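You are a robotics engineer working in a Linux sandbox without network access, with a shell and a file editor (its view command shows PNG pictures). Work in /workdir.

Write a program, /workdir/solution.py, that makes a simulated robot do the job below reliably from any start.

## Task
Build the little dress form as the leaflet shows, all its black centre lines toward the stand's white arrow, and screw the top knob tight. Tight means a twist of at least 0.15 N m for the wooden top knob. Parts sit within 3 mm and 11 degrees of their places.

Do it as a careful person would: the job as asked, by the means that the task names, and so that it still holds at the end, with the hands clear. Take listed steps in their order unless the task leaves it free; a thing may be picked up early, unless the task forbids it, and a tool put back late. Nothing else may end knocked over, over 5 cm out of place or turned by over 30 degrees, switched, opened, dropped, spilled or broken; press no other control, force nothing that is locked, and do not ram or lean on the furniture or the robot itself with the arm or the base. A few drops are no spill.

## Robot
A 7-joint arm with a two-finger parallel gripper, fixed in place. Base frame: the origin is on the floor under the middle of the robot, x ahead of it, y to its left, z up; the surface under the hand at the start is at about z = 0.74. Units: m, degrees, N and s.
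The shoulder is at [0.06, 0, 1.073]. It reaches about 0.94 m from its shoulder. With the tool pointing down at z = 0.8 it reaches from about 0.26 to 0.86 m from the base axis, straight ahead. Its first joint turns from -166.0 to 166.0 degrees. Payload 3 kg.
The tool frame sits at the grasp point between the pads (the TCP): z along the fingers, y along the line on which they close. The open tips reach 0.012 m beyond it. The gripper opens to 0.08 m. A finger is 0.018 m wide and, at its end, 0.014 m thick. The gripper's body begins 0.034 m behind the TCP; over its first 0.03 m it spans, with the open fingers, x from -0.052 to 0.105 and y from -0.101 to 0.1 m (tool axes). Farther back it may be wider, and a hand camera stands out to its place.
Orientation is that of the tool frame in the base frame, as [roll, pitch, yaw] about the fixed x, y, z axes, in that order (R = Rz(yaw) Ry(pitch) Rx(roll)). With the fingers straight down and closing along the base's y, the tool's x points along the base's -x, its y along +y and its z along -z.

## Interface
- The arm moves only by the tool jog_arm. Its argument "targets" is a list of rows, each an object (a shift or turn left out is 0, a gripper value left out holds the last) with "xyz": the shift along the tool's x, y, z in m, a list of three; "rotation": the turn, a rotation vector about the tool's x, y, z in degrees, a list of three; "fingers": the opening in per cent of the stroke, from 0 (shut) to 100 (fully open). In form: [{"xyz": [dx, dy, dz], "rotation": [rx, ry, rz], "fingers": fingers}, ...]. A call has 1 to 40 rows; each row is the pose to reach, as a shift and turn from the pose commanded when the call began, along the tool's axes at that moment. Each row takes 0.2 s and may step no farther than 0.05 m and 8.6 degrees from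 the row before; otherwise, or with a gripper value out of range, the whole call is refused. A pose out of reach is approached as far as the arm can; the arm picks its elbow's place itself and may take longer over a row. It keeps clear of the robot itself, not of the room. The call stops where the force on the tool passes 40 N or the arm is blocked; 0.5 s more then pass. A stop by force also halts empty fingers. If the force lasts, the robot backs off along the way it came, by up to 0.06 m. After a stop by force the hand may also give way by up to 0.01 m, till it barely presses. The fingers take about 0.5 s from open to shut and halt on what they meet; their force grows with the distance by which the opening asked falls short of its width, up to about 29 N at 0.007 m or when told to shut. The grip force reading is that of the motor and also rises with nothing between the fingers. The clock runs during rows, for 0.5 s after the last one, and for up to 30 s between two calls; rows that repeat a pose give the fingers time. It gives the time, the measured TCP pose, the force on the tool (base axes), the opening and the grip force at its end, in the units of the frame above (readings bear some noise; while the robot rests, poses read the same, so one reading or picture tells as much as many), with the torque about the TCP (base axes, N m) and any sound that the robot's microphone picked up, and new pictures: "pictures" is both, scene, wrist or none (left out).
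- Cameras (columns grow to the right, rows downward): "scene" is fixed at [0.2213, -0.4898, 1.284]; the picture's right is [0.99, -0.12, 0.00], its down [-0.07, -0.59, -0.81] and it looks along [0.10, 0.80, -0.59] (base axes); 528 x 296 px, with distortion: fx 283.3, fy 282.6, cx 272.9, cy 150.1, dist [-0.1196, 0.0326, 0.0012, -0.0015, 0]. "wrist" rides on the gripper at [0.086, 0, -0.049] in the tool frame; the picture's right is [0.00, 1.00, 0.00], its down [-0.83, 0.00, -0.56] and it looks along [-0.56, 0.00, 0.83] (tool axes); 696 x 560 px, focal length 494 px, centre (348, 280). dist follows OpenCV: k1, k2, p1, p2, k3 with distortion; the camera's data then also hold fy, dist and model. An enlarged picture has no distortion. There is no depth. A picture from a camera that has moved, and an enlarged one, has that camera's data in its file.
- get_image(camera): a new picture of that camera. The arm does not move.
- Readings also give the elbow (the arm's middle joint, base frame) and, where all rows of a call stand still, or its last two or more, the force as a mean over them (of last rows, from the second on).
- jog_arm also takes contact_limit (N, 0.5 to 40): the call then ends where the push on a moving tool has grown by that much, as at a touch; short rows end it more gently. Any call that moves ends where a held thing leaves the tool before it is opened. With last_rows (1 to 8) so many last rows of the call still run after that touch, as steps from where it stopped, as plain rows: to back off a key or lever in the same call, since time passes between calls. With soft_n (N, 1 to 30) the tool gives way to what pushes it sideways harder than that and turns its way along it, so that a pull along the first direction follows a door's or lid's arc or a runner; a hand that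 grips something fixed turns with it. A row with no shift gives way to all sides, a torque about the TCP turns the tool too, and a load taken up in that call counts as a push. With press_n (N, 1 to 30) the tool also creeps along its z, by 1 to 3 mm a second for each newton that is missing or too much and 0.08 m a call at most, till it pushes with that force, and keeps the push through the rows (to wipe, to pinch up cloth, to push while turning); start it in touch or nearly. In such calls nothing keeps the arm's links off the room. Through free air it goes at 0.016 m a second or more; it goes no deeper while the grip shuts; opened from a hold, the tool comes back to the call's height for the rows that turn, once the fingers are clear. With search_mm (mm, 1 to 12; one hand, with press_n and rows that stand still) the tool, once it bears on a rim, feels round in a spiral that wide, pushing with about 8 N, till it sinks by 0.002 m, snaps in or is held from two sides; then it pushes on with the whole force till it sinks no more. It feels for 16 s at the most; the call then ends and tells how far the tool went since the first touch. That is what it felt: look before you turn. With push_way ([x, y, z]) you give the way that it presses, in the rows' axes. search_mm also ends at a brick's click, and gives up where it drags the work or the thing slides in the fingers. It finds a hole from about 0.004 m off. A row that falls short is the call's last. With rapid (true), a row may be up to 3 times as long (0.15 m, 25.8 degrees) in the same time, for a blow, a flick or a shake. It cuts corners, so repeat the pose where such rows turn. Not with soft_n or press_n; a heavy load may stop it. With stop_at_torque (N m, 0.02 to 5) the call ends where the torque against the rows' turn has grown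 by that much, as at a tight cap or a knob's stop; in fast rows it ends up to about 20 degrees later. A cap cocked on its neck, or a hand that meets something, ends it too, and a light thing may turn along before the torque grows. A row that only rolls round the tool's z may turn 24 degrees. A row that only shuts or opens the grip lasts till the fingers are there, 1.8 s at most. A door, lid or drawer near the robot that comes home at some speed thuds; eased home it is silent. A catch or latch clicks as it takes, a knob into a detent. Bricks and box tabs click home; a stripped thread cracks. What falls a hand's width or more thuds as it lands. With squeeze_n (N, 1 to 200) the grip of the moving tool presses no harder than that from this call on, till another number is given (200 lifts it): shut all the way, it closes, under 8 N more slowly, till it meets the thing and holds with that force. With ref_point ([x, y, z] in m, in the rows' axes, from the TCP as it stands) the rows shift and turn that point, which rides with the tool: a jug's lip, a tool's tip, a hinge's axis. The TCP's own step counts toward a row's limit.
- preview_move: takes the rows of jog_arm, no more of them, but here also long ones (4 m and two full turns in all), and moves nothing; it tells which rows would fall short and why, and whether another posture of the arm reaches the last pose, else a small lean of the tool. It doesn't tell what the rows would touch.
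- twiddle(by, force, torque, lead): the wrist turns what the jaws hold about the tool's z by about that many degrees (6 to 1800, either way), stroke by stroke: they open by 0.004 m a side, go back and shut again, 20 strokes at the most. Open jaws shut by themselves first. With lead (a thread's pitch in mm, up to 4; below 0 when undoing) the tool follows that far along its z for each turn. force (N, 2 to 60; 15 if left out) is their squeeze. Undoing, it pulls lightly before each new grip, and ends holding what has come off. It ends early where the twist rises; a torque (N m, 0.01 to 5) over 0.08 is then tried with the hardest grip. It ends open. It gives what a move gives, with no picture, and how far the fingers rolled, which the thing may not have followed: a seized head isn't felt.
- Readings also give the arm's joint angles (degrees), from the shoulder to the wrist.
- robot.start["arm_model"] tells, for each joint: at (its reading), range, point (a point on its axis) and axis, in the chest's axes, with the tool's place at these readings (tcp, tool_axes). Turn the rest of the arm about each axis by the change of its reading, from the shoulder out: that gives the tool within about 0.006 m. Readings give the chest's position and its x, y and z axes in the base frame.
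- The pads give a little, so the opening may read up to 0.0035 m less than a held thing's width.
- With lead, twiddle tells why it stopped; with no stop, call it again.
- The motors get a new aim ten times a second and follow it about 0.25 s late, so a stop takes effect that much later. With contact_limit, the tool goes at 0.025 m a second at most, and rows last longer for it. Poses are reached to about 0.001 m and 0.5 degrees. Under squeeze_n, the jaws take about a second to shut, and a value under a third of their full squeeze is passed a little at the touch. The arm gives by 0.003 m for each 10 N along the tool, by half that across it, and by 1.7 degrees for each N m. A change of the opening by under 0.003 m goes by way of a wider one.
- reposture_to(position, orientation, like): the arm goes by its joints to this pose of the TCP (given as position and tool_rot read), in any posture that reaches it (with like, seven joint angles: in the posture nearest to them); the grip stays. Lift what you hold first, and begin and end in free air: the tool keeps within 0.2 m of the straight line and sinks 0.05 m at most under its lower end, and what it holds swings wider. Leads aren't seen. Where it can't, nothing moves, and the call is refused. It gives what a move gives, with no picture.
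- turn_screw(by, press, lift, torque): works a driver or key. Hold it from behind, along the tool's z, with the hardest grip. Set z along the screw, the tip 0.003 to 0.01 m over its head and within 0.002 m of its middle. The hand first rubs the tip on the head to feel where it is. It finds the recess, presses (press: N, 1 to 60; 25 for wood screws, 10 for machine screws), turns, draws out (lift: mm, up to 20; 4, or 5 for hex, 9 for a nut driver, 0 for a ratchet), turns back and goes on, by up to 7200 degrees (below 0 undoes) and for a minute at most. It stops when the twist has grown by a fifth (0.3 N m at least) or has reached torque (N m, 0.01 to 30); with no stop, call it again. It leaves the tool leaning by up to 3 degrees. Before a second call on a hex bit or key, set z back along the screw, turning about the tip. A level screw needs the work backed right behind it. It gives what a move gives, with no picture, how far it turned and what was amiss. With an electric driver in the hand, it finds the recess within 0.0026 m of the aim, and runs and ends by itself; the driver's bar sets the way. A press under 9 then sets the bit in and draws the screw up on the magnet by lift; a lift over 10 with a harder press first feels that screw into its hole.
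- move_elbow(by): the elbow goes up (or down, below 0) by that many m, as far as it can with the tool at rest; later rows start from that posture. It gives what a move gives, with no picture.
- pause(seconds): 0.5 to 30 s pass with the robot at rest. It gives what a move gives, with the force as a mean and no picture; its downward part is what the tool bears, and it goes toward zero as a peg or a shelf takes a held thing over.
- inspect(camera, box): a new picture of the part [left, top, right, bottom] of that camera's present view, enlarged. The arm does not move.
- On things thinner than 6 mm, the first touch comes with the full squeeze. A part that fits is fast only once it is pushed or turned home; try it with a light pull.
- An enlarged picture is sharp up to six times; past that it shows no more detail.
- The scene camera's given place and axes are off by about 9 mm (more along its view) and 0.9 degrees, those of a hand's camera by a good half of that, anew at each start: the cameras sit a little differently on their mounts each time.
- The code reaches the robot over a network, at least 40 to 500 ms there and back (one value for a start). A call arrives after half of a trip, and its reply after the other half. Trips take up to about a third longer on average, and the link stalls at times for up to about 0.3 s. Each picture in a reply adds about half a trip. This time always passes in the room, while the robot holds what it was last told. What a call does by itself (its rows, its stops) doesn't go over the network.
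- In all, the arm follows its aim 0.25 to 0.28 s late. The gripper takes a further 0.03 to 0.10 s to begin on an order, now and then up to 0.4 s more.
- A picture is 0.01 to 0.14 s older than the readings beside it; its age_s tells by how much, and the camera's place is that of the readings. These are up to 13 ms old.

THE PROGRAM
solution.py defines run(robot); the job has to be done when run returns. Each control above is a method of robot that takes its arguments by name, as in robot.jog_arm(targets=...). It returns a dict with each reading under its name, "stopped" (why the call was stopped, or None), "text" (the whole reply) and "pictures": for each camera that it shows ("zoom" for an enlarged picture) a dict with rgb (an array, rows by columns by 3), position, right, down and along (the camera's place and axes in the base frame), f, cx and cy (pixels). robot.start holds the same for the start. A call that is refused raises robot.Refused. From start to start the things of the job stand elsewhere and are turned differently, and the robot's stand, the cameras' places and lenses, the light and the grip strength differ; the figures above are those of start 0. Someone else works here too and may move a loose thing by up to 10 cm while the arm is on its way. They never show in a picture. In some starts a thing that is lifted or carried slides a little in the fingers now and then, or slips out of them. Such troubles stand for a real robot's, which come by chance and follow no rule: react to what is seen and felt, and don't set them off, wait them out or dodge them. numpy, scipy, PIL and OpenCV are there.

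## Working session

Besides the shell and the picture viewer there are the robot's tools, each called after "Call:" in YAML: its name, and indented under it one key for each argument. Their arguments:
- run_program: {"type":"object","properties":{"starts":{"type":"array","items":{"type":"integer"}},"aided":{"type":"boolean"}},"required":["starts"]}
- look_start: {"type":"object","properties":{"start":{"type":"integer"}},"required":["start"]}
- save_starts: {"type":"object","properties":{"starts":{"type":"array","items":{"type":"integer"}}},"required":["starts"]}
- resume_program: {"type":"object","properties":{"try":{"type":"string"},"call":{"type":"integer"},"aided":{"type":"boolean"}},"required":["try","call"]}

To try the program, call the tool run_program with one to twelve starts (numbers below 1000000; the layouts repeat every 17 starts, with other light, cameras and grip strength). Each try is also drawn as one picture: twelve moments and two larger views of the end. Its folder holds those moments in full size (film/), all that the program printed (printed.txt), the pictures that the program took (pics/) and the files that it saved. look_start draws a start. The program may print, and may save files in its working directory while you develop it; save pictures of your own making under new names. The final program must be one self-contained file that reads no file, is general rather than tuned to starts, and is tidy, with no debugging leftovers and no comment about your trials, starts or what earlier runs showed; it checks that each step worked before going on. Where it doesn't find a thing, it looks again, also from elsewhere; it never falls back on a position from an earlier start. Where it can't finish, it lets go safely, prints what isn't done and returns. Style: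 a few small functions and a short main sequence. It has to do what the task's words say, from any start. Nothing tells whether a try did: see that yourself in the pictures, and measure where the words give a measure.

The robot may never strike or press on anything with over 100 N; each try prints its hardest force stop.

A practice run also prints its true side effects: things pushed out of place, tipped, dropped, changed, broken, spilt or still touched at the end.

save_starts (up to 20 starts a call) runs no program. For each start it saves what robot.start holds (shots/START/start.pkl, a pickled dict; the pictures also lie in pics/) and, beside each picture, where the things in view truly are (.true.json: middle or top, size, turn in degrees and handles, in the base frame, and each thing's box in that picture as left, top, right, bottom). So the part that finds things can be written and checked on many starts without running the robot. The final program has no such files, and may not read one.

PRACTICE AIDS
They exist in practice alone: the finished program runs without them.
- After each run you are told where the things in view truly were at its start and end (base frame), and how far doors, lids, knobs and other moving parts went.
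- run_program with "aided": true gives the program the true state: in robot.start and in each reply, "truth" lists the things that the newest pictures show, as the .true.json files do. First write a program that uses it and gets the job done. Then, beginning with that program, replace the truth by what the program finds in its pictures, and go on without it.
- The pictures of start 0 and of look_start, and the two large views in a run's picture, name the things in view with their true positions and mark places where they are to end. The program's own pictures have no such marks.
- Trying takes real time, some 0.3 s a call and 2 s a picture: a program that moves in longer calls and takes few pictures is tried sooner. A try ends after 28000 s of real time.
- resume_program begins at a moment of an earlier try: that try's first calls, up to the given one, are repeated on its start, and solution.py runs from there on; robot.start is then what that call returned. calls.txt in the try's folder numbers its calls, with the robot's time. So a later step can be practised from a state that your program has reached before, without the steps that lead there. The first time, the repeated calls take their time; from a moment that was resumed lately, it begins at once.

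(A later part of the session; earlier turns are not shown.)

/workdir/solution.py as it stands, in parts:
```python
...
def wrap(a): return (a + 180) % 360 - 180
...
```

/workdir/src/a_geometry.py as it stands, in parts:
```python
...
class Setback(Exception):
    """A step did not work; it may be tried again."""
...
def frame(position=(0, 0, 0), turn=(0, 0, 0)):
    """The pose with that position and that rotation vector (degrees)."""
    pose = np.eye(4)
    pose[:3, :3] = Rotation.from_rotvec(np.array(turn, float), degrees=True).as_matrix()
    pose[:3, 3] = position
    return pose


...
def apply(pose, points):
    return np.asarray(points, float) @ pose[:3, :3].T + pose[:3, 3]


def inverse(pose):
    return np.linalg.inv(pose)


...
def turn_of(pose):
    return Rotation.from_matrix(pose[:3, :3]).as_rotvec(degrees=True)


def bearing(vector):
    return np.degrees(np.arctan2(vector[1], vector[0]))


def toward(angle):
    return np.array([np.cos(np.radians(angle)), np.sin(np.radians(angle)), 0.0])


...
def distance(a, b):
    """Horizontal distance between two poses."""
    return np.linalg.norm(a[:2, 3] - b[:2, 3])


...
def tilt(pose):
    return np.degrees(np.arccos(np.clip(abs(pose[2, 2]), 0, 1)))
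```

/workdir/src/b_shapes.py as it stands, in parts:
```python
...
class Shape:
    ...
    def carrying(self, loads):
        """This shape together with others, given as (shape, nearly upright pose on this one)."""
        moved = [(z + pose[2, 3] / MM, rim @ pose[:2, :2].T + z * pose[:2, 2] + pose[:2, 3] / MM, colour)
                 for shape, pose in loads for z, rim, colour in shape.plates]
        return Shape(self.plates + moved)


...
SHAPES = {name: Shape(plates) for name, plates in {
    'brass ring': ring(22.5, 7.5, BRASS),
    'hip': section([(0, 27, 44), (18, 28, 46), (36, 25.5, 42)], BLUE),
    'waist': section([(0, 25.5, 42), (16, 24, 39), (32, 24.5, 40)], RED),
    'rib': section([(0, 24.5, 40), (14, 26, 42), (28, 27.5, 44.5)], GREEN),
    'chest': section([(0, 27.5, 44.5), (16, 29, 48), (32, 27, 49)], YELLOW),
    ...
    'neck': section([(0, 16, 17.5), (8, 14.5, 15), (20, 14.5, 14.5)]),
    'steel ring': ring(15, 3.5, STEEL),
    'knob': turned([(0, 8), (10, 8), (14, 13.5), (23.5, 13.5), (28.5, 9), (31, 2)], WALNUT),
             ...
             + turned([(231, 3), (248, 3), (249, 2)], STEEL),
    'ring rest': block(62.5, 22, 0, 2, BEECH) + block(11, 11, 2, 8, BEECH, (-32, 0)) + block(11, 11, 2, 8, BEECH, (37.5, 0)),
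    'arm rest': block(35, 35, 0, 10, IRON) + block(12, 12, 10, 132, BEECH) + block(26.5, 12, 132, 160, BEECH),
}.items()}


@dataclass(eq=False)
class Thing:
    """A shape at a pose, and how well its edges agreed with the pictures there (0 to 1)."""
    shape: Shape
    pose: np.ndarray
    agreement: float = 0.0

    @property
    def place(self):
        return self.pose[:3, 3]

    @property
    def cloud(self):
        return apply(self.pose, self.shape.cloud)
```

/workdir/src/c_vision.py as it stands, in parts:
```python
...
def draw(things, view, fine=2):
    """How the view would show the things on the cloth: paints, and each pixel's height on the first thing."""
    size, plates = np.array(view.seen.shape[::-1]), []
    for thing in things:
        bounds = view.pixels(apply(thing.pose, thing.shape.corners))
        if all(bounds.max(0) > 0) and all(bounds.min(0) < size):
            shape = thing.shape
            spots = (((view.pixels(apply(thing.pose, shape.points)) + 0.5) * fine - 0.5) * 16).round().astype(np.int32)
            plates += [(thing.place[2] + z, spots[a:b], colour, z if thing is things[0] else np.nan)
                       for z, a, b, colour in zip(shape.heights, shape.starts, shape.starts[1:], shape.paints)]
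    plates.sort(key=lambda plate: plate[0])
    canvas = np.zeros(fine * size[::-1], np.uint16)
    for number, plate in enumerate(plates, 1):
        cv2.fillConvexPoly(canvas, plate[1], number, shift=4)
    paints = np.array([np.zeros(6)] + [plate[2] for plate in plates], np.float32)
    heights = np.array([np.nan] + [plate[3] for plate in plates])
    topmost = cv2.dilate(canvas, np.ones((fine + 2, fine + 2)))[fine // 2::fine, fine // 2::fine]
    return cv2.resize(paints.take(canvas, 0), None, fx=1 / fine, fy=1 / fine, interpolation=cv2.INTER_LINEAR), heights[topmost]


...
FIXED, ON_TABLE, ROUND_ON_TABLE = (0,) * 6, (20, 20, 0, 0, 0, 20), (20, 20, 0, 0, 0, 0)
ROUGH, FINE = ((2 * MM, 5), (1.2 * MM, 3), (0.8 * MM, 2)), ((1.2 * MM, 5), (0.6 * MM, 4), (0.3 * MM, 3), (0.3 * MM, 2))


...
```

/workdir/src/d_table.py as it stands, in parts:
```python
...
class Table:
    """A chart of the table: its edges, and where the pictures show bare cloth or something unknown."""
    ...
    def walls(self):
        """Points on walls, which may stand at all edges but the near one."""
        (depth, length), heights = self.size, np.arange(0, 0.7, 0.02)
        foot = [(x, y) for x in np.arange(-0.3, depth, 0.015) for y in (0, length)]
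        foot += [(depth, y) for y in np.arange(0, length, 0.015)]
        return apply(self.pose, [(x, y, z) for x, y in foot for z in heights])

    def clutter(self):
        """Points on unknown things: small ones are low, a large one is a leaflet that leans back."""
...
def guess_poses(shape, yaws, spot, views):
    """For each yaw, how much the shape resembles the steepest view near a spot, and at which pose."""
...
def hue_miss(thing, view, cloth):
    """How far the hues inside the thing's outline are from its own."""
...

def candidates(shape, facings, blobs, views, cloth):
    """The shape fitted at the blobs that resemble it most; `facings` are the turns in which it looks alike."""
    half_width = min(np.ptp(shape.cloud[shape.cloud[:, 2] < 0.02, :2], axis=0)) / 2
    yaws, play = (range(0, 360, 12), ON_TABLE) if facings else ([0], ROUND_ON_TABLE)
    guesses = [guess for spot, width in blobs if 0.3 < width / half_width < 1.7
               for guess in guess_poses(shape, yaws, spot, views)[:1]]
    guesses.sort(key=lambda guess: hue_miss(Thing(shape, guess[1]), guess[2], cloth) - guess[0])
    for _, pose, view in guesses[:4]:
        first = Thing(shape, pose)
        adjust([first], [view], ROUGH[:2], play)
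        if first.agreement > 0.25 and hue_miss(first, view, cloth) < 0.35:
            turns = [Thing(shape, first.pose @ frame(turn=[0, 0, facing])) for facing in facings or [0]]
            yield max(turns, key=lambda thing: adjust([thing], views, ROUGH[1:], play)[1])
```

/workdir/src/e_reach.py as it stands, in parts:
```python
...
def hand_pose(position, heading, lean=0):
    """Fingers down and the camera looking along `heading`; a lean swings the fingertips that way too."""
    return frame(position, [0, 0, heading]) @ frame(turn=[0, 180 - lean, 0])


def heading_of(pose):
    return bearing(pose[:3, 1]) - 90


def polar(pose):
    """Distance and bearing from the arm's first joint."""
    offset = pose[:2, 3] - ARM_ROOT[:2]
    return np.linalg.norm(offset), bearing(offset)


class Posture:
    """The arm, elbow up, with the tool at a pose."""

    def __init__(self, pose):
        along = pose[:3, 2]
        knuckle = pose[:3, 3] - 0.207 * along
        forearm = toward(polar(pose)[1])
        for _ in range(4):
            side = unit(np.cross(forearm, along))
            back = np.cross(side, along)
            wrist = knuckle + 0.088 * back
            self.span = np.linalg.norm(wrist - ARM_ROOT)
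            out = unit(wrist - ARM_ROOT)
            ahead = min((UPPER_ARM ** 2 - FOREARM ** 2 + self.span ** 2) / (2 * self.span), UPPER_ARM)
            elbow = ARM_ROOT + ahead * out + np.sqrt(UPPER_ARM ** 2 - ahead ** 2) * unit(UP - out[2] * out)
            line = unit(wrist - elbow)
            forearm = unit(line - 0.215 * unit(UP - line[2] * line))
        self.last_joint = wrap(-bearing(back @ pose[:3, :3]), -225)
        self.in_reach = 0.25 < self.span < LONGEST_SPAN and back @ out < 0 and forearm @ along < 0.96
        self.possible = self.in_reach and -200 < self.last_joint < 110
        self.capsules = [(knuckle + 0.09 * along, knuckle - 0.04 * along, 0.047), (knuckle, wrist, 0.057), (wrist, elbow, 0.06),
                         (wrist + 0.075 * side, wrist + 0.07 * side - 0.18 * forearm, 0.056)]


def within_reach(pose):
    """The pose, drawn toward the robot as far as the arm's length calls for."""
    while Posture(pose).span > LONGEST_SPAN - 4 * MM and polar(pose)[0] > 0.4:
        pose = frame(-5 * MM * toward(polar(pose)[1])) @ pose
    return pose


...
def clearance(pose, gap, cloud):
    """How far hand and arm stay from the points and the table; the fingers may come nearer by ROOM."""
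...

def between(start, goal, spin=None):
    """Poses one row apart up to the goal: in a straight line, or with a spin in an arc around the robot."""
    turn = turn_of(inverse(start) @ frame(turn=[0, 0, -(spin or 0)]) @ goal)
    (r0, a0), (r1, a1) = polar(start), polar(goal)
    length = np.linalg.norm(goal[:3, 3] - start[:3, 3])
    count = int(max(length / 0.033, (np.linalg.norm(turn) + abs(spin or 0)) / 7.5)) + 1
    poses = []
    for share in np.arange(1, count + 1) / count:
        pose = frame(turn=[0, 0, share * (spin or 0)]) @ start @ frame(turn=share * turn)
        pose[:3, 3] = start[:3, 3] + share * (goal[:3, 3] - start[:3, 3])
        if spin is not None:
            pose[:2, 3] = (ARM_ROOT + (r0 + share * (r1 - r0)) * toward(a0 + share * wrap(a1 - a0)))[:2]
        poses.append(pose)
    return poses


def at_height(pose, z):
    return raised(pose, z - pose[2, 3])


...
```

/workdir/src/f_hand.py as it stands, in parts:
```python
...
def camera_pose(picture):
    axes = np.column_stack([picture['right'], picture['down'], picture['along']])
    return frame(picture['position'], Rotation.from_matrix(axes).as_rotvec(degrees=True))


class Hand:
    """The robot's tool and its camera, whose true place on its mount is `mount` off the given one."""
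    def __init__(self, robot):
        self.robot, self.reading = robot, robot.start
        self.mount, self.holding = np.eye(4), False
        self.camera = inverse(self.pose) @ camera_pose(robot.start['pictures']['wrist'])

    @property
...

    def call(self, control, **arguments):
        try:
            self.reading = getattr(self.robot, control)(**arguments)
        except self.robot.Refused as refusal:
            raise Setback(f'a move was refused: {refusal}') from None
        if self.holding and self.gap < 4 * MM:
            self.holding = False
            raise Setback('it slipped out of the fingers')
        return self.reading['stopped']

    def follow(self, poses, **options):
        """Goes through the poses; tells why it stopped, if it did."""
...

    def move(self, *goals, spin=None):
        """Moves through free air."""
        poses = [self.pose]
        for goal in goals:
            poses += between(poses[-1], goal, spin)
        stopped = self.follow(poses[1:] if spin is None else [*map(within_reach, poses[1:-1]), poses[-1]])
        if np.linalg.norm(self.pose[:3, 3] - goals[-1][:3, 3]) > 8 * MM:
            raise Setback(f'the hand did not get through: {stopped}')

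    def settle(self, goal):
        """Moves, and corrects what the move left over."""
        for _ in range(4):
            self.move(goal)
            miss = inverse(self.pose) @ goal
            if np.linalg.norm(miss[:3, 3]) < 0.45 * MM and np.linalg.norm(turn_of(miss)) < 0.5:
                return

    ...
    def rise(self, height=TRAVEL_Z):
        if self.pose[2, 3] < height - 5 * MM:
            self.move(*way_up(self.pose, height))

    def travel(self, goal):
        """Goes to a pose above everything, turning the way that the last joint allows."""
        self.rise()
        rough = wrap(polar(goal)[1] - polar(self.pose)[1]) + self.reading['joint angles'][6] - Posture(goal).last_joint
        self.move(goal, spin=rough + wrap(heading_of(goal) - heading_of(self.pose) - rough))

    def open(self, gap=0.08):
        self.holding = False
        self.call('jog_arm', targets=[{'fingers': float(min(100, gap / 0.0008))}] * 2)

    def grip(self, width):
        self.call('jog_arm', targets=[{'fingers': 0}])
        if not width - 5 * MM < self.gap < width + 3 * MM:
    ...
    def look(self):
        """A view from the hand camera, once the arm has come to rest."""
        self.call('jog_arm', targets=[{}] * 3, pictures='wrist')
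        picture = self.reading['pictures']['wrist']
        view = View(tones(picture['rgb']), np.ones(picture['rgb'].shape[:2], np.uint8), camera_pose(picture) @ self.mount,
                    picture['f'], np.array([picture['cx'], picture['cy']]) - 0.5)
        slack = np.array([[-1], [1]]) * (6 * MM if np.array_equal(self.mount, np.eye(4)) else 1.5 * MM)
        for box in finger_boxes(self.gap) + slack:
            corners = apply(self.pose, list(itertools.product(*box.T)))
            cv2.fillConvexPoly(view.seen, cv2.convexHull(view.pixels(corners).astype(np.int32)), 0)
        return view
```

```bash
cd /workdir && python3 - <<'E'
import re
def sub(f,a,b):
    s=open(f).read(); assert s.count(a)==1,(f,a,s.count(a)); open(f,'w').write(s.replace(a,b))
sub('src/c_vision.py',"""                       for z, a, b, colour in zip(shape.heights, shape.starts, shape.starts[1:], shape.paints)]
""","""                       for z, a, b, colour in zip(shape.heights, shape.starts, shape.starts[1:], shape.paints)
                       if thing.place[2] + z < view.camera[2, 3] - 0.02]
""")
sub('src/c_vision.py',"""ROUGH, FINE = ((2 * MM, 5), (1.2 * MM, 3), (0.8 * MM, 2)), ((1.2 * MM, 5), (0.6 * MM, 4), (0.3 * MM, 3), (0.3 * MM, 2))
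""","""CAMERA_PLAY = (6, 6, 12, 1, 1, 1)
WIDE = ((2.5 * MM, 10), (2 * MM, 7))
ROUGH = ((2 * MM, 5), (1.2 * MM, 3), (0.8 * MM, 2))
FINE = ((2 * MM, 5), (1.2 * MM, 4), (0.6 * MM, 4), (0.3 * MM, 3), (0.3 * MM, 2))
""")
s=open('src/d_table.py').read()
s=s[:s.index('def candidates')]+'''def candidates(shape, is_round, blobs, views, cloth):
    """The shape, fitted in one view at each of the blobs that resemble it most."""
    half_width = min(np.ptp(shape.cloud[shape.cloud[:, 2] < 0.02, :2], axis=0)) / 2
    yaws, play = ([0], ROUND_ON_TABLE) if is_round else (range(0, 360, 12), ON_TABLE)
    guesses = [guess for spot, width in blobs if 0.3 < width / half_width < 1.7
               for guess in guess_poses(shape, yaws, spot, views)[:1]]
    guesses.sort(key=lambda guess: hue_miss(Thing(shape, guess[1]), guess[2], cloth) - guess[0])
    for _, pose, view in guesses[:4]:
        thing = Thing(shape, pose)
        adjust([thing], [view], ROUGH[:2], play)
        if thing.agreement > 0.25 and hue_miss(thing, view, cloth) < 0.35:
            yield thing


def best_facing(thing, facings, views, play):
    """The thing fitted to all views, in the best of the turns in which it looks alike."""
    turns = [Thing(thing.shape, thing.pose @ frame(turn=[0, 0, facing])) for facing in facings]
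    return max(turns, key=lambda turned_thing: adjust([turned_thing], views, ROUGH, play)[1])
'''
open('src/d_table.py','w').write(s)
s=open('src/e_reach.py').read()
a=s.index('def between'); b=s.index('def at_height')
s=s[:a]+'''def between(start, goal, spin=0.0):
    """Poses one row apart, in a straight line to the goal; `spin` is the turn about the vertical."""
    turn, shift = turn_of(inverse(start) @ frame(turn=[0, 0, -spin]) @ goal), goal[:3, 3] - start[:3, 3]
    count = int(max(np.linalg.norm(shift) / 0.033, (np.linalg.norm(turn) + abs(spin)) / 7.5)) + 1
    return [frame(start[:3, 3] + share * shift, [0, 0, share * spin]) @ frame(turn=turn_of(start)) @ frame(turn=share * turn)
            for share in np.arange(1, count + 1) / count]


def through(waypoints):
    return [pose for start, goal in zip(waypoints, waypoints[1:]) for pose in between(start, goal)]


def swing(start, goal, last_joint):
    """Poses in an arc around the robot, turning the way that the last joint allows."""
    (near, first), (far, last) = polar(start), polar(goal)
    rough = wrap(last - first) + last_joint - Posture(goal).last_joint
    poses = between(start, goal, rough + wrap(heading_of(goal) - heading_of(start) - rough))
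    for share, pose in zip(np.arange(1, len(poses)) / len(poses), poses):
        pose[:2, 3] = around_robot(near + share * (far - near), first + share * wrap(last - first), 0)[:2]
    return [*map(within_reach, poses[:-1]), goal]


'''+s[b:]
s=s.replace('''class Posture:''','''def around_robot(radius, angle, z):
    return np.array([*(ARM_ROOT + radius * toward(angle))[:2], z])


class Posture:''')
open('src/e_reach.py','w').write(s)
s=open('src/f_hand.py').read()
a=s.index('    def move('); b=s.index('    def settle')
s=s[:a]+'''    def glide(self, poses):
        """Goes through poses in free air."""
        stopped = self.follow(poses)
        if np.linalg.norm(self.pose[:3, 3] - poses[-1][:3, 3]) > 8 * MM:
            raise Setback(f'the hand did not get through: {stopped}')

    def move(self, *waypoints):
        self.glide(through([self.pose, *waypoints]))

'''+s[b:]
a=s.index('    def travel('); b=s.index('    def open')
s=s[:a]+'''    def travel(self, goal):
        """Goes over everything to a pose; near a wall it does its turning over the middle of the table."""
        self.rise()
        joint = self.reading['joint angles'][6]
        poses = swing(self.pose, goal, joint)
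        if min(clearance(pose, self.gap, self.walls) for pose in poses) < min(0.02, clearance(goal, self.gap, self.walls)):
            middle = around_robot(0.45, 50, max(self.pose[2, 3], goal[2, 3]))
            before, after = (hand_pose(middle, 50 - np.clip(angle, -190, 100)) for angle in (joint, Posture(goal).last_joint))
            poses = swing(self.pose, before, joint) + swing(before, after, joint) + swing(after, goal, Posture(after).last_joint)
        self.glide(poses)

'''+s[b:]
s=s.replace("self.mount, self.holding = np.eye(4), False\n        self.camera = inverse(self.pose) @ camera_pose(robot.start['pictures']['wrist'])\n","self.mount, self.holding, self.walls = np.eye(4), False, np.zeros((0, 3))\n")
s=s.replace("        slack = np.array([[-1], [1]]) * (6 * MM if np.array_equal(self.mount, np.eye(4)) else 1.5 * MM)","        slack = np.array([[-1], [1]]) * (1.5 * MM if self.calibrated else 6 * MM)")
s=s.replace("    def call(self","""    @property
    def calibrated(self):
        return not np.array_equal(self.mount, np.eye(4))

    def call(self""")
open('src/f_hand.py','w').write(s)
s=open('src/b_shapes.py').read()
s=s.replace("""}.items()}
""","""}.items()}
ARMS = ('first arm', 'second arm')
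SHAPES.update(dict.fromkeys(ARMS, SHAPES.pop('arm')))
""")
open('src/b_shapes.py','w').write(s)
E
cat > src/g_bench.py <<'E'


# ---------------------------------------------------------------- what is known of the bench

HANGING = frame([0, 0, 0], [0, 3, 0])
AS_DELIVERED = {
    'brass ring': ('ring rest', frame([-32 * MM, 0, 8 * MM])),
    'steel ring': ('ring rest', frame([37.5 * MM, 0, 8 * MM])),
    'first arm': ('arm rest', frame([17 * MM, 0, 160 * MM]) @ HANGING),
    'second arm': ('arm rest', frame([-17 * MM, 0, 160 * MM], [0, 0, 180]) @ HANGING)}
ROUND = ('brass ring', 'steel ring', 'knob')
FACINGS = {'neck': (0, 90, 180, 270), 'stand': (0, 90, 180, 270), 'arm rest': (0, 90), **dict.fromkeys(ROUND, (0,))}
SURE = 0.5


def play_of(name):
    return ROUND_ON_TABLE if name in ROUND else ON_TABLE


def overviews(angles):
    """Hand poses that look out over the table from near the robot."""
    return [hand_pose(around_robot(0.45, angle, 1.2), angle, -15) for angle in angles]


def back_views(angles):
    """Hand poses that look down on the far side of the table."""
    return [hand_pose(around_robot(0.66, angle, 1.2), angle + 180, -22) for angle in angles]


def close_views(thing, height):
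    """Hand poses that look at a thing from three sides."""
    headings = polar(thing.pose)[1] + np.array([-95, 20, 140])
    return [within_reach(hand_pose(thing.place + height * UP + 0.02 * toward(heading), heading, -5)) for heading in headings]


class Bench:
    """Where the things are, which of them carries which, and what else is in the way."""

    def __init__(self, hand):
        self.hand, self.table, self.fixtures = hand, None, None
        self.things = {name: Thing(shape, np.eye(4)) for name, shape in SHAPES.items()}
        self.carriers, self.found = {}, set()
        for name, (carrier, pose) in AS_DELIVERED.items():
            self.carriers[name], self.things[name].pose = carrier, pose

    def group(self, name):
        """The names of a thing and of what it carries."""
        return [name] + [rider for rider, carrier in self.carriers.items() if carrier == name]

    def whole(self, name):
        """A thing and what it carries, as one."""
        base, *riders = (self.things[member] for member in self.group(name))
        return Thing(base.shape.carrying([(rider.shape, inverse(base.pose) @ rider.pose) for rider in riders]), base.pose)

    def put(self, name, pose):
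        step = pose @ inverse(self.things[name].pose)
        for member in self.group(name):
            self.things[member].pose = step @ self.things[member].pose

    def others(self, *names):
        """The things that have been found, but for these."""
        return [thing for name, thing in self.things.items() if name not in names and self.carriers.get(name, name) in self.found]

    def standing(self):
        return [name for name in self.things if name not in self.carriers]

    def look_from(self, poses):
        views = []
        for pose in poses:
            if clearance(pose, self.hand.gap, self.hand.walls) > 0.02:
                self.hand.travel(pose)
                views.append(self.hand.look())
        return views

    def confirm(self, name, views, play=None, pivot=None):
        """Whether the views show the thing about where it was; if so, its pose is corrected."""
        thing = replace(self.things[name])
        adjust([thing], views, FINE, play or play_of(name), self.others(name), pivot)
        if thing.agreement > SURE:
            self.put(name, thing.pose)
        return thing.agreement > SURE

    def calibrate(self, things, views, stages):
        """Finds how the camera sits on its mount, from things that the views show from several sides."""
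        shift, _ = adjust(things, views, stages, camera_play=CAMERA_PLAY)
        self.hand.mount = self.hand.mount @ shift
        for view in views:
            view.camera = view.camera @ shift

    def recognise(self, views):
        """Seeks the things that are missing among whatever covers the cloth; tells which are still missing."""
        table, missing = Table(views, self.others()), [name for name in self.standing() if name not in self.found]
        blobs = table.blobs()
        options = [(name, best_facing(thing, FACINGS.get(name, (0, 180)), views, play_of(name))) for name in missing
                   for thing in candidates(self.whole(name).shape, name in ROUND, blobs, views, table.cloth)]
        for name, thing in sorted(options, key=lambda option: -option[1].agreement):
            taken = any(distance(thing.pose, other.pose) < 0.02 for other in self.others())
            if name not in self.found and thing.agreement > SURE and not taken:
                self.put(name, thing.pose)
                self.found.add(name)
        return [name for name in missing if name not in self.found]

    def survey(self):
        """Looks over the whole table, and from further places while something is missing."""
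        views = self.look_from(overviews((10, 50, 90)))
        if not self.hand.calibrated:
            self.hand.walls = Table(views).walls()
        views += self.look_from(back_views((85, 50, 15)))
        if not self.hand.calibrated:
            table = Table(views)
            stands = list(candidates(SHAPES['stand'], False, table.blobs(), views, table.cloth))
            if not stands:
                raise Setback('the stand is not to be seen')
            stand = max(stands, key=lambda thing: thing.agreement)
            views += self.look_from(close_views(stand, 0.34))
            self.calibrate([stand], views, WIDE + FINE)
        self.found -= {name for name in self.found if not self.confirm(name, views)}
        for further in (overviews((125, 70, 30, -20)), back_views((0, 32, 68, 105))):
            if not self.recognise(views):
                break
            views += self.look_from(further)
        else:
            self.recognise(views)
        wholes = {name: self.whole(name) for name in self.standing() if name in self.found}
        self.calibrate(list(wholes.values()), views, FINE)
        for name, whole in wholes.items():
            self.put(name, whole.pose)
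        self.table = Table(views, self.others())
        self.hand.walls = self.table.walls()
        self.fixtures = np.vstack([self.hand.walls, self.table.clutter()])
E
cat > src/z_run.py <<'E'


def run(robot):
    bench = Bench(Hand(robot))
    bench.survey()
E
cat > dev/trace.py <<'E'


# ================= dev tracing (not part of the final program)
import pickle as _pickle, time as _time, traceback as _traceback
_LOG = {'views': [], 'events': []}
_NAMES = {'hip section': 'hip', 'waist section': 'waist', 'rib section': 'rib', 'chest section': 'chest', 'shoulder section': 'shoulder', 'neck section': 'neck', 'wooden top knob': 'knob', 'form stand': 'stand', 'brass seat ring': 'brass ring', 'steel neck ring': 'steel ring', 'ring rest': 'ring rest', 'arm rest': 'arm rest', 'padded arm': 'arm'}
_TRUTH = []
def _p(pose): return f"({pose[0,3]*1e3:.1f},{pose[1,3]*1e3:.1f},{pose[2,3]*1e3:.1f}) yaw {bearing(pose[:,0]):.1f} tilt {tilt(pose):.1f}"
def _err(name, pose):
    c = [t for t in _TRUTH if _NAMES.get(t['name']) == ('arm' if name in ARMS else name)]
    if not c: return ''
    mid = apply(pose, [15 * MM if name in ARMS else 0, 0, -.065 if name in ARMS else 0])
    t = min(c, key=lambda t: np.hypot(*(mid[:2] - t['centre'][:2])))
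    z = t['foot_top_z'][1] - .007 if name in ARMS else t['foot_top_z'][0]
    return f" | err {np.round((mid[:2] - t['centre'][:2]) * 1e3, 1)} dz {(pose[2,3]-z)*1e3:.1f} dyaw {wrap(bearing(pose[:,0]) - t['yaw'] + (0 if 'rest' in name or name in ARMS else 90)):.1f} ttilt {t['tilt']}"
_call0, _look0, _confirm0, _survey0, _run0, _cal0, _rec0 = Hand.call, Hand.look, Bench.confirm, Bench.survey, run, Bench.calibrate, Bench.recognise
_N = [0]
def _call(self, control, **a):
    _N[0] += 1
    try: return _call0(self, control, **a)
    finally:
        r = self.reading
        if 'pictures' in a or (control == 'jog_arm' and len(a) == 1 and not r['stopped'] and 'fingers' not in a['targets'][0]): pass
        else: print(f"    #{_N[0]} t={r['t']:.0f} {control} { {k: v for k, v in a.items() if k not in ('targets', 'push_way')} } p={np.round(np.array(r['position'])*1e3,1).tolist()} F={r['contact_force']} M={r['moment']} gap={r['finger_gap']} j7={r['joint angles'][6]} stop={r['stopped']}")
def _look(self):
    v = _look0(self); pic = self.reading['pictures']['wrist']; v.number = len(_LOG['views'])
    if self.reading.get('truth') is not None: _TRUTH[:] = self.reading['truth']
    _LOG['views'].append(dict(pic={**pic, 'rgb': cv2.imencode('.jpg', pic['rgb'], [cv2.IMWRITE_JPEG_QUALITY, 97, cv2.IMWRITE_JPEG_SAMPLING_FACTOR, cv2.IMWRITE_JPEG_SAMPLING_FACTOR_444])[1]}, pose=self.pose, gap=self.gap, mount=self.mount, call=_N[0], truth=self.reading.get('truth'), seen=np.packbits(v.seen)))
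    return v
def _state(self): return dict(poses={n: t.pose for n, t in self.things.items()}, carriers=dict(self.carriers), found=set(self.found), mount=self.hand.mount)
_adjust0, _LAST = adjust, [None]
def adjust(things, *a, **k):
    _LAST[0] = things; return _adjust0(things, *a, **k)
def _confirm(self, name, views, *a, **k):
    before = _state(self); ok = _confirm0(self, name, views, *a, **k); t = _LAST[0][0]
    d = inverse(before['poses'][name]) @ t.pose
    _LOG['events'].append(dict(kind='confirm', name=name, views=[v.number for v in views], args=(a, k), before=before, pose=t.pose, ok=ok))
    print(f"  e{len(_LOG['events'])-1} #{_N[0]} confirm {name} v{[v.number for v in views][-3:]} {'ok' if ok else 'NO'} {t.agreement:.2f} {_p(t.pose)} step {np.round(d[:3,3]*1e3,1)} {np.round(turn_of(d),1)}{_err(name, t.pose)}")
    return ok
def _cal(self, things, views, stages):
    _cal0(self, things, views, stages); m = self.hand.mount
    print('  mount', np.round(m[:3, 3] * 1e3, 2), np.round(turn_of(m), 2), len(views), 'views', [round(float(t.agreement), 2) for t in things])
def _rec(self, views):
    m = _rec0(self, views); print('  missing', m); return m
def _survey(self):
    n = len(_LOG['views']); t0 = _time.process_time()
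    try: _survey0(self)
    finally: _LOG['events'].append(dict(kind='survey', views=list(range(n, len(_LOG['views']))), before=_state(self)))
    print(f'  e{len(_LOG["events"])-1} survey {_time.process_time()-t0:.0f}s table', _p(self.table.pose), self.table.size.round(3))
Hand.call, Hand.look, Bench.confirm, Bench.survey, Bench.calibrate, Bench.recognise = _call, _look, _confirm, _survey, _cal, _rec
def run(robot):
    try: _run0(robot)
    except Exception: _traceback.print_exc(); print('CRASH', _traceback.format_exc()[-600:])
    _pickle.dump(_LOG, open('log.pkl', 'wb'))
E
cat > dev/build.sh <<'E'
#!/bin/bash
cd /workdir; cat src/*.py > solution.py; [ "$1" = dev ] && cat dev/trace.py >> solution.py; python3 -m py_compile solution.py && wc -l solution.py; rm -rf __pycache__
E
chmod +x dev/build.sh; dev/build.sh dev; python3 -c "
import cv2; print(cv2.__version__, cv2.IMWRITE_JPEG_SAMPLING_FACTOR_444)
exec(open('solution.py').read())
for p in overviews((10,50,90))+back_views((85,50,15)): P=Posture(p); print(P.possible,round(P.span,3),round(P.last_joint))
a,b=overviews((10,))[0],back_views((85,))[0]
ps=[a]+swing(a,b,0); print(len(ps),max(np.linalg.norm((inverse(x)@y)[:3,3]) for x,y in zip(ps,ps[1:])),max(np.linalg.norm(turn_of(inverse(x)@y)) for x,y in zip(ps,ps[1:])),[round(Posture(p).last_joint) for p in ps])
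"
```

```text
918 solution.py
4.12.0 1118481
True 0.545 0
True 0.545 0
True 0.545 0
True 0.577 -180
True 0.577 -180
True 0.577 -180
36 0.025292045592859705 7.288455168270344 [0, -5, -9, -14, -18, -23, -27, -32, -37, -41, -46, -50, -55, -60, -64, -69, -74, -78, -83, -88, -93, -97, -102, -108, -113, -118, -124, -129, -135, -141, -147, -153, -160, -167, -173, -180]
```

Call:
run_program:
  starts: [34,35,36,37,38,39,40,41,42]
  aided: true

```text
start 34: the program ran to its end; ended at 53 s after 20 calls; force stops 0; side effects: none; picture: runs/012_start34/film.png
truly, at the start (base frame, m): form stand middle [0.352, 0.226, 0.864], turned 20.0 degrees; brass seat ring middle [0.578, 0.187, 0.751], turned 129.0 degrees; hip section middle [0.341, 0.42, 0.758], turned -126.0 degrees; waist section middle [0.496, 0.074, 0.756], turned 51.0 degrees; rib section middle [0.197, 0.374, 0.754], turned -42.0 degrees; chest section middle [0.674, -0.053, 0.756], turned -64.0 degrees; shoulder section middle [0.495, 0.336, 0.755], turned 92.0 degrees; neck section middle [0.437, 0.451, 0.75], turned -36.0 degrees; steel neck ring middle [0.623, 0.133, 0.751], turned 129.0 degrees; padded arm middle [0.732, 0.202, 0.835], turned -48.0 degrees; padded arm middle [0.691, 0.248, 0.835], turned 132.0 degrees; wooden top knob middle [0.205, 0.529, 0.755], turned 86.0 degrees; arm rest middle [0.711, 0.225, 0.82], turned -48.0 degrees; ring rest middle [0.599, 0.162, 0.744], turned -51.0 degrees
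truly, at the end (base frame, m): form stand middle [0.352, 0.226, 0.864], turned 20.0 degrees; brass seat ring middle [0.578, 0.187, 0.751], turned 129.0 degrees; hip section middle [0.341, 0.42, 0.758], turned -126.0 degrees; waist section middle [0.496, 0.074, 0.756], turned 51.0 degrees; rib section middle [0.197, 0.374, 0.754], turned -42.0 degrees; chest section middle [0.674, -0.053, 0.756], turned -64.0 degrees; shoulder section middle [0.495, 0.336, 0.755], turned 92.0 degrees; neck section middle [0.437, 0.451, 0.75], turned -36.0 degrees; steel neck ring middle [0.623, 0.133, 0.751], turned 129.0 degrees; padded arm middle [0.732, 0.202, 0.835], turned -48.0 degrees; padded arm middle [0.691, 0.248, 0.835], turned 132.0 degrees; wooden top knob middle [0.205, 0.529, 0.755], turned 86.0 degrees; ring rest middle [0.599, 0.162, 0.744], turned -51.0 degrees
  mount [ 1.000e-02 -2.800e-01  1.708e+01] [-0.01 -0.11 -0.41] 9 views [0.59]
  missing []
  mount [-0.3  -0.09 15.99] [-0.06 -0.07 -0.39] 9 views [0.77, 0.82, 0.78, 0.76, 0.73, 0.76, 0.73, 0.57, 0.73, 0.57]
  e0 survey 34s table (666.0,-230.0,740.0) yaw 45.0 tilt 0.0 [0.585 1.389]

start 35: the program ran to its end; ended at 55 s after 21 calls; force stops 0; side effects: none; picture: runs/012_start35/film.png
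truly, at the start (base frame, m): form stand middle [0.553, 0.4, 0.864], turned 44.0 degrees; brass seat ring middle [0.694, 0.312, 0.751], turned 121.0 degrees; hip section middle [0.286, 0.654, 0.758], turned -77.0 degrees; waist section middle [0.604, 0.227, 0.756], turned 59.0 degrees; rib section middle [0.53, 0.577, 0.754], turned 48.0 degrees; chest section middle [0.678, 0.48, 0.756], turned 32.0 degrees; shoulder section middle [0.403, 0.474, 0.755], turned 163.0 degrees; neck section middle [0.448, 0.607, 0.75], turned 62.0 degrees; steel neck ring middle [0.73, 0.252, 0.751], turned 121.0 degrees; padded arm middle [0.864, 0.272, 0.835], turned -33.0 degrees; padded arm middle [0.812, 0.306, 0.835], turned 147.0 degrees; wooden top knob middle [0.297, 0.523, 0.755], turned -164.0 degrees
truly, at the end (base frame, m): form stand middle [0.553, 0.4, 0.864], turned 44.0 degrees; brass seat ring middle [0.694, 0.312, 0.751], turned 121.0 degrees; hip section middle [0.286, 0.654, 0.758], turned -77.0 degrees; waist section middle [0.604, 0.227, 0.756], turned 59.0 degrees; rib section middle [0.53, 0.577, 0.754], turned 48.0 degrees; chest section middle [0.678, 0.48, 0.756], turned 32.0 degrees; shoulder section middle [0.403, 0.474, 0.755], turned 163.0 degrees; neck section middle [0.448, 0.607, 0.75], turned 62.0 degrees; steel neck ring middle [0.73, 0.252, 0.751], turned 121.0 degrees; padded arm middle [0.864, 0.272, 0.835], turned -33.0 degrees; padded arm middle [0.812, 0.306, 0.835], turned 147.0 degrees; wooden top knob middle [0.297, 0.523, 0.755], turned -164.0 degrees; ring rest middle [0.711, 0.284, 0.744], turned -59.0 degrees; arm rest middle [0.838, 0.289, 0.82], turned -33.0 degrees
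  mount [-3.62 -0.74 -5.19] [-0.03  0.29 -0.63] 9 views [0.64]
  missing []
  mount [-3.91 -1.99 -5.8 ] [-0.26  0.34 -0.62] 9 views [0.79, 0.81, 0.72, 0.74, 0.69, 0.74, 0.74, 0.61, 0.76, 0.59]
  e0 survey 33s table (802.0,-94.0,740.0) yaw 45.0 tilt 0.0 [0.574 1.434]

start 36: the program ran to its end; ended at 54 s after 20 calls; force stops 0; side effects: none; picture: runs/012_start36/film.png
truly, at the start (base frame, m): form stand middle [0.657, 0.527, 0.864], turned 60.0 degrees; brass seat ring middle [0.494, 0.268, 0.751], turned 142.0 degrees; hip section middle [0.298, 0.507, 0.758], turned 119.0 degrees; waist section middle [0.417, 0.41, 0.756], turned -56.0 degrees; rib section middle [0.295, 0.722, 0.754], turned -159.0 degrees; chest section middle [0.57, 0.127, 0.756], turned -126.0 degrees; shoulder section middle [0.449, 0.578, 0.755], turned 116.0 degrees; neck section middle [0.141, 0.667, 0.75], turned 82.0 degrees; steel neck ring middle [0.55, 0.225, 0.751], turned 142.0 degrees; padded arm middle [0.735, 0.206, 0.835], turned -59.0 degrees; padded arm middle [0.703, 0.26, 0.835], turned 121.0 degrees; wooden top knob middle [0.477, 0.35, 0.755], turned -153.0 degrees; ring rest middle [0.52, 0.249, 0.744], turned -38.0 degrees; arm rest middle [0.719, 0.233, 0.82], turned -59.0 degrees
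truly, at the end (base frame, m): form stand middle [0.657, 0.527, 0.864], turned 60.0 degrees; brass seat ring middle [0.494, 0.268, 0.751], turned 142.0 degrees; hip section middle [0.298, 0.507, 0.758], turned 119.0 degrees; waist section middle [0.417, 0.41, 0.756], turned -56.0 degrees; rib section middle [0.295, 0.722, 0.754], turned -159.0 degrees; chest section middle [0.57, 0.127, 0.756], turned -126.0 degrees; shoulder section middle [0.449, 0.578, 0.755], turned 116.0 degrees; neck section middle [0.141, 0.667, 0.75], turned 82.0 degrees; steel neck ring middle [0.55, 0.225, 0.751], turned 142.0 degrees; padded arm middle [0.735, 0.206, 0.835], turned -59.0 degrees; padded arm middle [0.703, 0.26, 0.835], turned 121.0 degrees; wooden top knob middle [0.477, 0.35, 0.755], turned -153.0 degrees; dress form leaflet middle [0.498, 0.809, 0.873], turned -45.0 degrees; arm rest middle [0.719, 0.233, 0.82], turned -59.0 degrees; ring rest middle [0.52, 0.249, 0.744], turned -38.0 degrees
  mount [-1.02 -0.75 -0.03] [ 0.16 -0.06 -0.13] 9 views [0.58]
  missing []
  mount [-1.06  0.25 -2.46] [ 0.15 -0.05 -0.13] 9 views [0.82, 0.83, 0.82, 0.76, 0.73, 0.83, 0.74, 0.54, 0.76, 0.61]
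  e0 survey 31s table (734.0,-94.0,740.0) yaw 45.0 tilt 0.0 [0.58  1.375]

start 37: the program ran to its end; ended at 59 s after 21 calls; force stops 0; side effects: none; picture: runs/012_start37/film.png
truly, at the start (base frame, m): form stand middle [0.48, 0.41, 0.864], turned 41.0 degrees; brass seat ring middle [0.455, 0.252, 0.751], turned 135.0 degrees; hip section middle [0.391, 0.187, 0.758], turned -64.0 degrees; waist section middle [0.528, 0.044, 0.756], turned 7.0 degrees; rib section middle [0.302, 0.356, 0.754], turned -30.0 degrees; chest section middle [0.661, 0.155, 0.756], turned -85.0 degrees; shoulder section middle [0.372, 0.487, 0.755], turned 56.0 degrees; neck section middle [0.149, 0.645, 0.75], turned -66.0 degrees; steel neck ring middle [0.505, 0.203, 0.751], turned 135.0 degrees; padded arm middle [0.741, 0.232, 0.835], turned -47.0 degrees; padded arm middle [0.699, 0.277, 0.835], turned 133.0 degrees; wooden top knob middle [0.147, 0.459, 0.755], turned -71.0 degrees; ring rest middle [0.478, 0.229, 0.744], turned -45.0 degrees; arm rest middle [0.72, 0.255, 0.82], turned -47.0 degrees
truly, at the end (base frame, m): form stand middle [0.48, 0.41, 0.864], turned 41.0 degrees; brass seat ring middle [0.455, 0.252, 0.751], turned 135.0 degrees; hip section middle [0.391, 0.187, 0.758], turned -64.0 degrees; waist section middle [0.528, 0.044, 0.756], turned 7.0 degrees; rib section middle [0.302, 0.356, 0.754], turned -30.0 degrees; chest section middle [0.661, 0.155, 0.756], turned -85.0 degrees; shoulder section middle [0.372, 0.487, 0.755], turned 56.0 degrees; neck section middle [0.149, 0.645, 0.75], turned -66.0 degrees; steel neck ring middle [0.505, 0.203, 0.751], turned 135.0 degrees; padded arm middle [0.699, 0.277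, 0.835], turned 133.0 degrees; wooden top knob middle [0.147, 0.459, 0.755], turned -71.0 degrees; ring rest middle [0.478, 0.229, 0.744], turned -45.0 degrees; arm rest middle [0.72, 0.255, 0.82], turned -47.0 degrees; dress form leaflet middle [0.409, 0.755, 0.873], turned -43.0 degrees
  mount [ 0.45  0.89 -2.41] [-0.17 -0.35 -0.04] 9 views [0.55]
  missing []
  mount [ 0.47  1.22 -5.07] [-0.25 -0.34 -0.03] 9 views [0.8, 0.82, 0.78, 0.78, 0.71, 0.82, 0.74, 0.52, 0.78, 0.61]
  e0 survey 32s table (665.7,-163.6,740.0) yaw 45.1 tilt 0.0 [0.585 1.372]

start 38: the program ran to its end; ended at 46 s after 19 calls; force stops 0; side effects: none; picture: runs/012_start38/film.png
truly, at the start (base frame, m): form stand middle [0.153, 0.466, 0.864], turned 35.0 degrees; brass seat ring middle [0.354, 0.445, 0.751], turned 158.0 degrees; hip section middle [-0.033, 0.511, 0.758], turned -135.0 degrees; waist section middle [0.553, 0.316, 0.756], turned 180.0 degrees; rib section middle [-0.161, 0.527, 0.754], turned -118.0 degrees; chest section middle [0.6, 0.422, 0.756], turned 66.0 degrees; shoulder section middle [0.299, 0.67, 0.755], turned 48.0 degrees; neck section middle [0.009, 0.402, 0.75], turned 45.0 degrees; steel neck ring middle [0.419, 0.419, 0.751], turned 158.0 degrees; padded arm middle [0.498, 0.57, 0.835], turned -6.0 degrees; padded arm middle [0.436, 0.577, 0.835], turned 174.0 degrees; wooden top knob middle [0.449, 0.328, 0.755], turned 49.0 degrees; ring rest middle [0.384, 0.433, 0.744], turned -22.0 degrees
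truly, at the end (base frame, m): form stand middle [0.153, 0.466, 0.864], turned 35.0 degrees; brass seat ring middle [0.354, 0.445, 0.751], turned 158.0 degrees; hip section middle [-0.033, 0.511, 0.758], turned -135.0 degrees; waist section middle [0.553, 0.316, 0.756], turned 180.0 degrees; rib section middle [-0.161, 0.527, 0.754], turned -118.0 degrees; chest section middle [0.6, 0.422, 0.756], turned 66.0 degrees; shoulder section middle [0.299, 0.67, 0.755], turned 48.0 degrees; neck section middle [0.009, 0.402, 0.75], turned 45.0 degrees; steel neck ring middle [0.419, 0.419, 0.751], turned 158.0 degrees; padded arm middle [0.498, 0.57, 0.835], turned -6.0 degrees; padded arm middle [0.436, 0.577, 0.835], turned 174.0 degrees; dress form leaflet middle [-0.023, 0.719, 0.873], turned 1.0 degrees; ring rest middle [0.384, 0.433, 0.744], turned -22.0 degrees; arm rest middle [0.467, 0.573, 0.82], turned -6.0 degrees
  mount [ 3.04 -1.33 -1.4 ] [ 0.24 -0.09 -0.04] 8 views [0.6]
  missing []
  mount [ 3.01 -1.65 -2.41] [ 0.11 -0.11 -0.02] 8 views [0.82, 0.84, 0.83, 0.79, 0.74, 0.82, 0.75, 0.46, 0.76, 0.61]
  e0 survey 25s table (783.6,245.6,740.0) yaw 89.2 tilt 0.0 [0.59  1.196]

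start 39: the program ran to its end; ended at 52 s after 20 calls; force stops 0; side effects: none; picture: runs/012_start39/film.png
truly, at the start (base frame, m): form stand middle [0.496, 0.479, 0.864], turned -108.0 degrees; brass seat ring middle [0.589, 0.28, 0.751], turned 163.0 degrees; hip section middle [0.275, 0.435, 0.758], turned 70.0 degrees; waist section middle [0.688, 0.45, 0.756], turned 73.0 degrees; rib section middle [0.269, 0.626, 0.754], turned 74.0 degrees; chest section middle [0.714, 0.122, 0.756], turned 144.0 degrees; shoulder section middle [0.397, 0.649, 0.755], turned -38.0 degrees; neck section middle [0.141, 0.61, 0.75], turned -27.0 degrees; steel neck ring middle [0.656, 0.259, 0.751], turned 163.0 degrees; padded arm middle [0.829, 0.343, 0.835], turned -18.0 degrees; padded arm middle [0.77, 0.363, 0.835], turned 162.0 degrees; wooden top knob middle [0.252, 0.784, 0.755], turned 35.0 degrees
truly, at the end (base frame, m): form stand middle [0.496, 0.479, 0.864], turned -108.0 degrees; brass seat ring middle [0.589, 0.28, 0.751], turned 163.0 degrees; hip section middle [0.275, 0.435, 0.758], turned 70.0 degrees; waist section middle [0.688, 0.45, 0.756], turned 73.0 degrees; rib section middle [0.269, 0.626, 0.754], turned 74.0 degrees; chest section middle [0.714, 0.122, 0.756], turned 144.0 degrees; shoulder section middle [0.397, 0.649, 0.755], turned -38.0 degrees; neck section middle [0.141, 0.61, 0.75], turned -27.0 degrees; steel neck ring middle [0.656, 0.259, 0.751], turned 163.0 degrees; padded arm middle [0.77, 0.363, 0.835], turned 162.0 degrees; wooden top knob middle [0.252, 0.784, 0.755], turned 35.0 degrees; dress form leaflet middle [0.489, 0.798, 0.873], turned -42.0 degrees; ring rest middle [0.62, 0.27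, 0.744], turned -17.0 degrees; arm rest middle [0.799, 0.353, 0.82], turned -18.0 degrees
  mount [ 5.88  0.18 -5.58] [-0.16 -0.28 -0.23] 9 views [0.59]
  missing []
  mount [ 5.02  2.29 -8.54] [-0.02 -0.19 -0.21] 9 views [0.77, 0.83, 0.81, 0.78, 0.73, 0.8, 0.75, 0.55, 0.78, 0.62]
  e0 survey 31s table (735.2,-93.8,740.0) yaw 45.1 tilt 0.0 [0.577 1.392]

start 40: the program ran to its end; ended at 52 s after 21 calls; force stops 0; side effects: none; picture: runs/012_start40/film.png
truly, at the start (base frame, m): form stand middle [0.555, 0.48, 0.864], turned -116.0 degrees; brass seat ring middle [0.505, 0.279, 0.751], turned 115.0 degrees; hip section middle [0.354, 0.464, 0.758], turned 142.0 degrees; waist section middle [0.32, 0.341, 0.756], turned 122.0 degrees; rib section middle [0.142, 0.646, 0.754], turned -92.0 degrees; chest section middle [0.747, 0.18, 0.756], turned 101.0 degrees; shoulder section middle [0.367, 0.579, 0.755], turned -45.0 degrees; neck section middle [0.297, 0.664, 0.75], turned 138.0 degrees; steel neck ring middle [0.534, 0.215, 0.751], turned 115.0 degrees; padded arm middle [0.698, 0.352, 0.835], turned -59.0 degrees; padded arm middle [0.666, 0.405, 0.835], turned 121.0 degrees; wooden top knob middle [0.385, 0.284, 0.755], turned -99.0 degrees
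truly, at the end (base frame, m): form stand middle [0.555, 0.48, 0.864], turned -116.0 degrees; brass seat ring middle [0.505, 0.279, 0.751], turned 115.0 degrees; hip section middle [0.354, 0.464, 0.758], turned 142.0 degrees; waist section middle [0.32, 0.341, 0.756], turned 122.0 degrees; rib section middle [0.142, 0.646, 0.754], turned -92.0 degrees; chest section middle [0.747, 0.18, 0.756], turned 101.0 degrees; shoulder section middle [0.367, 0.579, 0.755], turned -45.0 degrees; neck section middle [0.297, 0.664, 0.75], turned 138.0 degrees; steel neck ring middle [0.534, 0.215, 0.751], turned 115.0 degrees; padded arm middle [0.698, 0.352, 0.835], turned -59.0 degrees; padded arm middle [0.666, 0.405, 0.835], turned 121.0 degrees; wooden top knob middle [0.385, 0.284, 0.755], turned -99.0 degrees; arm rest middle [0.682, 0.379, 0.82], turned -59.0 degrees; ring rest middle [0.519, 0.25, 0.744], turned -65.0 degrees
  mount [-4.3   6.77 -4.56] [ 0.36 -0.37  0.54] 9 views [0.64]
  missing []
  mount [-4.49  6.11 -5.54] [ 0.2  -0.31  0.52] 9 views [0.8, 0.83, 0.8, 0.79, 0.72, 0.8, 0.73, 0.62, 0.78, 0.63]
  e0 survey 31s table (665.6,-95.6,740.0) yaw 45.1 tilt 0.0 [0.58  1.335]

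start 41: the program ran to its end; ended at 57 s after 20 calls; force stops 0; side effects: none; picture: runs/012_start41/film.png
truly, at the start (base frame, m): form stand middle [0.472, 0.108, 0.864], turned -156.0 degrees; brass seat ring middle [0.591, 0.221, 0.751], turned 125.0 degrees; hip section middle [0.335, 0.365, 0.758], turned 176.0 degrees; waist section middle [0.607, 0.019, 0.756], turned -31.0 degrees; rib section middle [0.511, 0.334, 0.754], turned -103.0 degrees; chest section middle [0.783, 0.081, 0.756], turned -154.0 degrees; shoulder section middle [0.374, 0.512, 0.755], turned -114.0 degrees; neck section middle [0.313, 0.255, 0.75], turned -2.0 degrees; steel neck ring middle [0.631, 0.163, 0.751], turned 125.0 degrees; padded arm middle [0.793, 0.226, 0.835], turned -15.0 degrees; padded arm middle [0.733, 0.243, 0.835], turned 165.0 degrees; wooden top knob middle [0.223, 0.393, 0.755], turned -128.0 degrees; ring rest middle [0.609, 0.194, 0.744], turned -55.0 degrees; arm rest middle [0.763, 0.235, 0.82], turned -15.0 degrees
truly, at the end (base frame, m): form stand middle [0.472, 0.108, 0.864], turned -156.0 degrees; brass seat ring middle [0.591, 0.221, 0.751], turned 125.0 degrees; hip section middle [0.335, 0.365, 0.758], turned 176.0 degrees; waist section middle [0.607, 0.019, 0.756], turned -31.0 degrees; rib section middle [0.511, 0.334, 0.754], turned -103.0 degrees; chest section middle [0.783, 0.081, 0.756], turned -154.0 degrees; shoulder section middle [0.374, 0.512, 0.755], turned -114.0 degrees; neck section middle [0.313, 0.255, 0.75], turned -2.0 degrees; steel neck ring middle [0.631, 0.163, 0.751], turned 125.0 degrees; padded arm middle [0.793, 0.226, 0.835], turned -15.0 degrees; padded arm middle [0.733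, 0.243, 0.835], turned 165.0 degrees; wooden top knob middle [0.223, 0.393, 0.755], turned -128.0 degrees; ring rest middle [0.609, 0.194, 0.744], turned -55.0 degrees; arm rest middle [0.763, 0.235, 0.82], turned -15.0 degrees
  mount [-1.53  0.74  7.13] [ 0.48  0.14 -0.06] 9 views [0.54]
  missing []
  mount [-1.06  0.67  6.22] [ 0.39  0.12 -0.21] 9 views [0.81, 0.81, 0.77, 0.78, 0.73, 0.81, 0.73, 0.53, 0.79, 0.62]
  e0 survey 34s table (733.8,-231.3,740.0) yaw 45.1 tilt 0.0 [0.585 1.474]

start 42: the program ran to its end; ended at 55 s after 20 calls; force stops 0; side effects: none; picture: runs/012_start42/film.png
truly, at the start (base frame, m): form stand middle [0.775, 0.421, 0.864], turned 49.0 degrees; brass seat ring middle [0.658, 0.338, 0.751], turned 143.0 degrees; hip section middle [0.3, 0.403, 0.758], turned -171.0 degrees; waist section middle [0.618, 0.069, 0.756], turned 77.0 degrees; rib section middle [0.498, 0.36, 0.754], turned -168.0 degrees; chest section middle [0.846, 0.077, 0.756], turned -38.0 degrees; shoulder section middle [0.426, 0.531, 0.755], turned -155.0 degrees; neck section middle [0.399, 0.294, 0.75], turned 90.0 degrees; steel neck ring middle [0.714, 0.295, 0.751], turned 143.0 degrees; padded arm middle [0.815, 0.221, 0.835], turned -36.0 degrees; padded arm middle [0.765, 0.257, 0.835], turned 144.0 degrees; wooden top knob middle [0.577, 0.447, 0.755], turned 174.0 degrees; thick washer middle [0.086, 0.595, 0.755], turned -45.0 degrees; thick washer middle [0.126, 0.635, 0.755], turned -45.0 degrees; washer rest middle [0.106, 0.615, 0.748], turned -45.0 degrees; yellow fly weight middle [0.202, 0.704, 0.753], turned 135.0 degrees
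truly, at the end (base frame, m): form stand middle [0.775, 0.421, 0.864], turned 49.0 degrees; brass seat ring middle [0.658, 0.338, 0.751], turned 143.0 degrees; hip section middle [0.3, 0.403, 0.758], turned -171.0 degrees; waist section middle [0.618, 0.069, 0.756], turned 77.0 degrees; rib section middle [0.498, 0.36, 0.754], turned -168.0 degrees; chest section middle [0.846, 0.077, 0.756], turned -38.0 degrees; shoulder section middle [0.426, 0.531, 0.755], turned -155.0 degrees; neck section middle [0.399, 0.294, 0.75], turned 90.0 degrees; steel neck ring middle [0.714, 0.295, 0.751], turned 143.0 degrees; padded arm middle [0.815, 0.221, 0.835], turned -36.0 degrees; padded arm middle [0.765, 0.257, 0.835], turned 144.0 degrees; wooden top knob middle [0.577, 0.447, 0.755], turned 174.0 degrees; arm rest middle [0.79, 0.239, 0.82], turned -36.0 degrees; ring rest middle [0.684, 0.318, 0.744], turned -37.0 degrees; dress form leaflet middle [0.546, 0.68, 0.873], turned -45.0 degrees
  mount [-2.09 -1.62  0.93] [-0.31  0.02  0.19] 9 views [0.61]
  missing []
  mount [-1.91 -0.87  0.08] [-0.29  0.02  0.15] 9 views [0.78, 0.8, 0.73, 0.8, 0.7, 0.78, 0.71, 0.59, 0.77, 0.57]
  e0 survey 31s table (767.5,-197.3,740.0) yaw 45.1 tilt 0.0 [0.583 1.485]
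```

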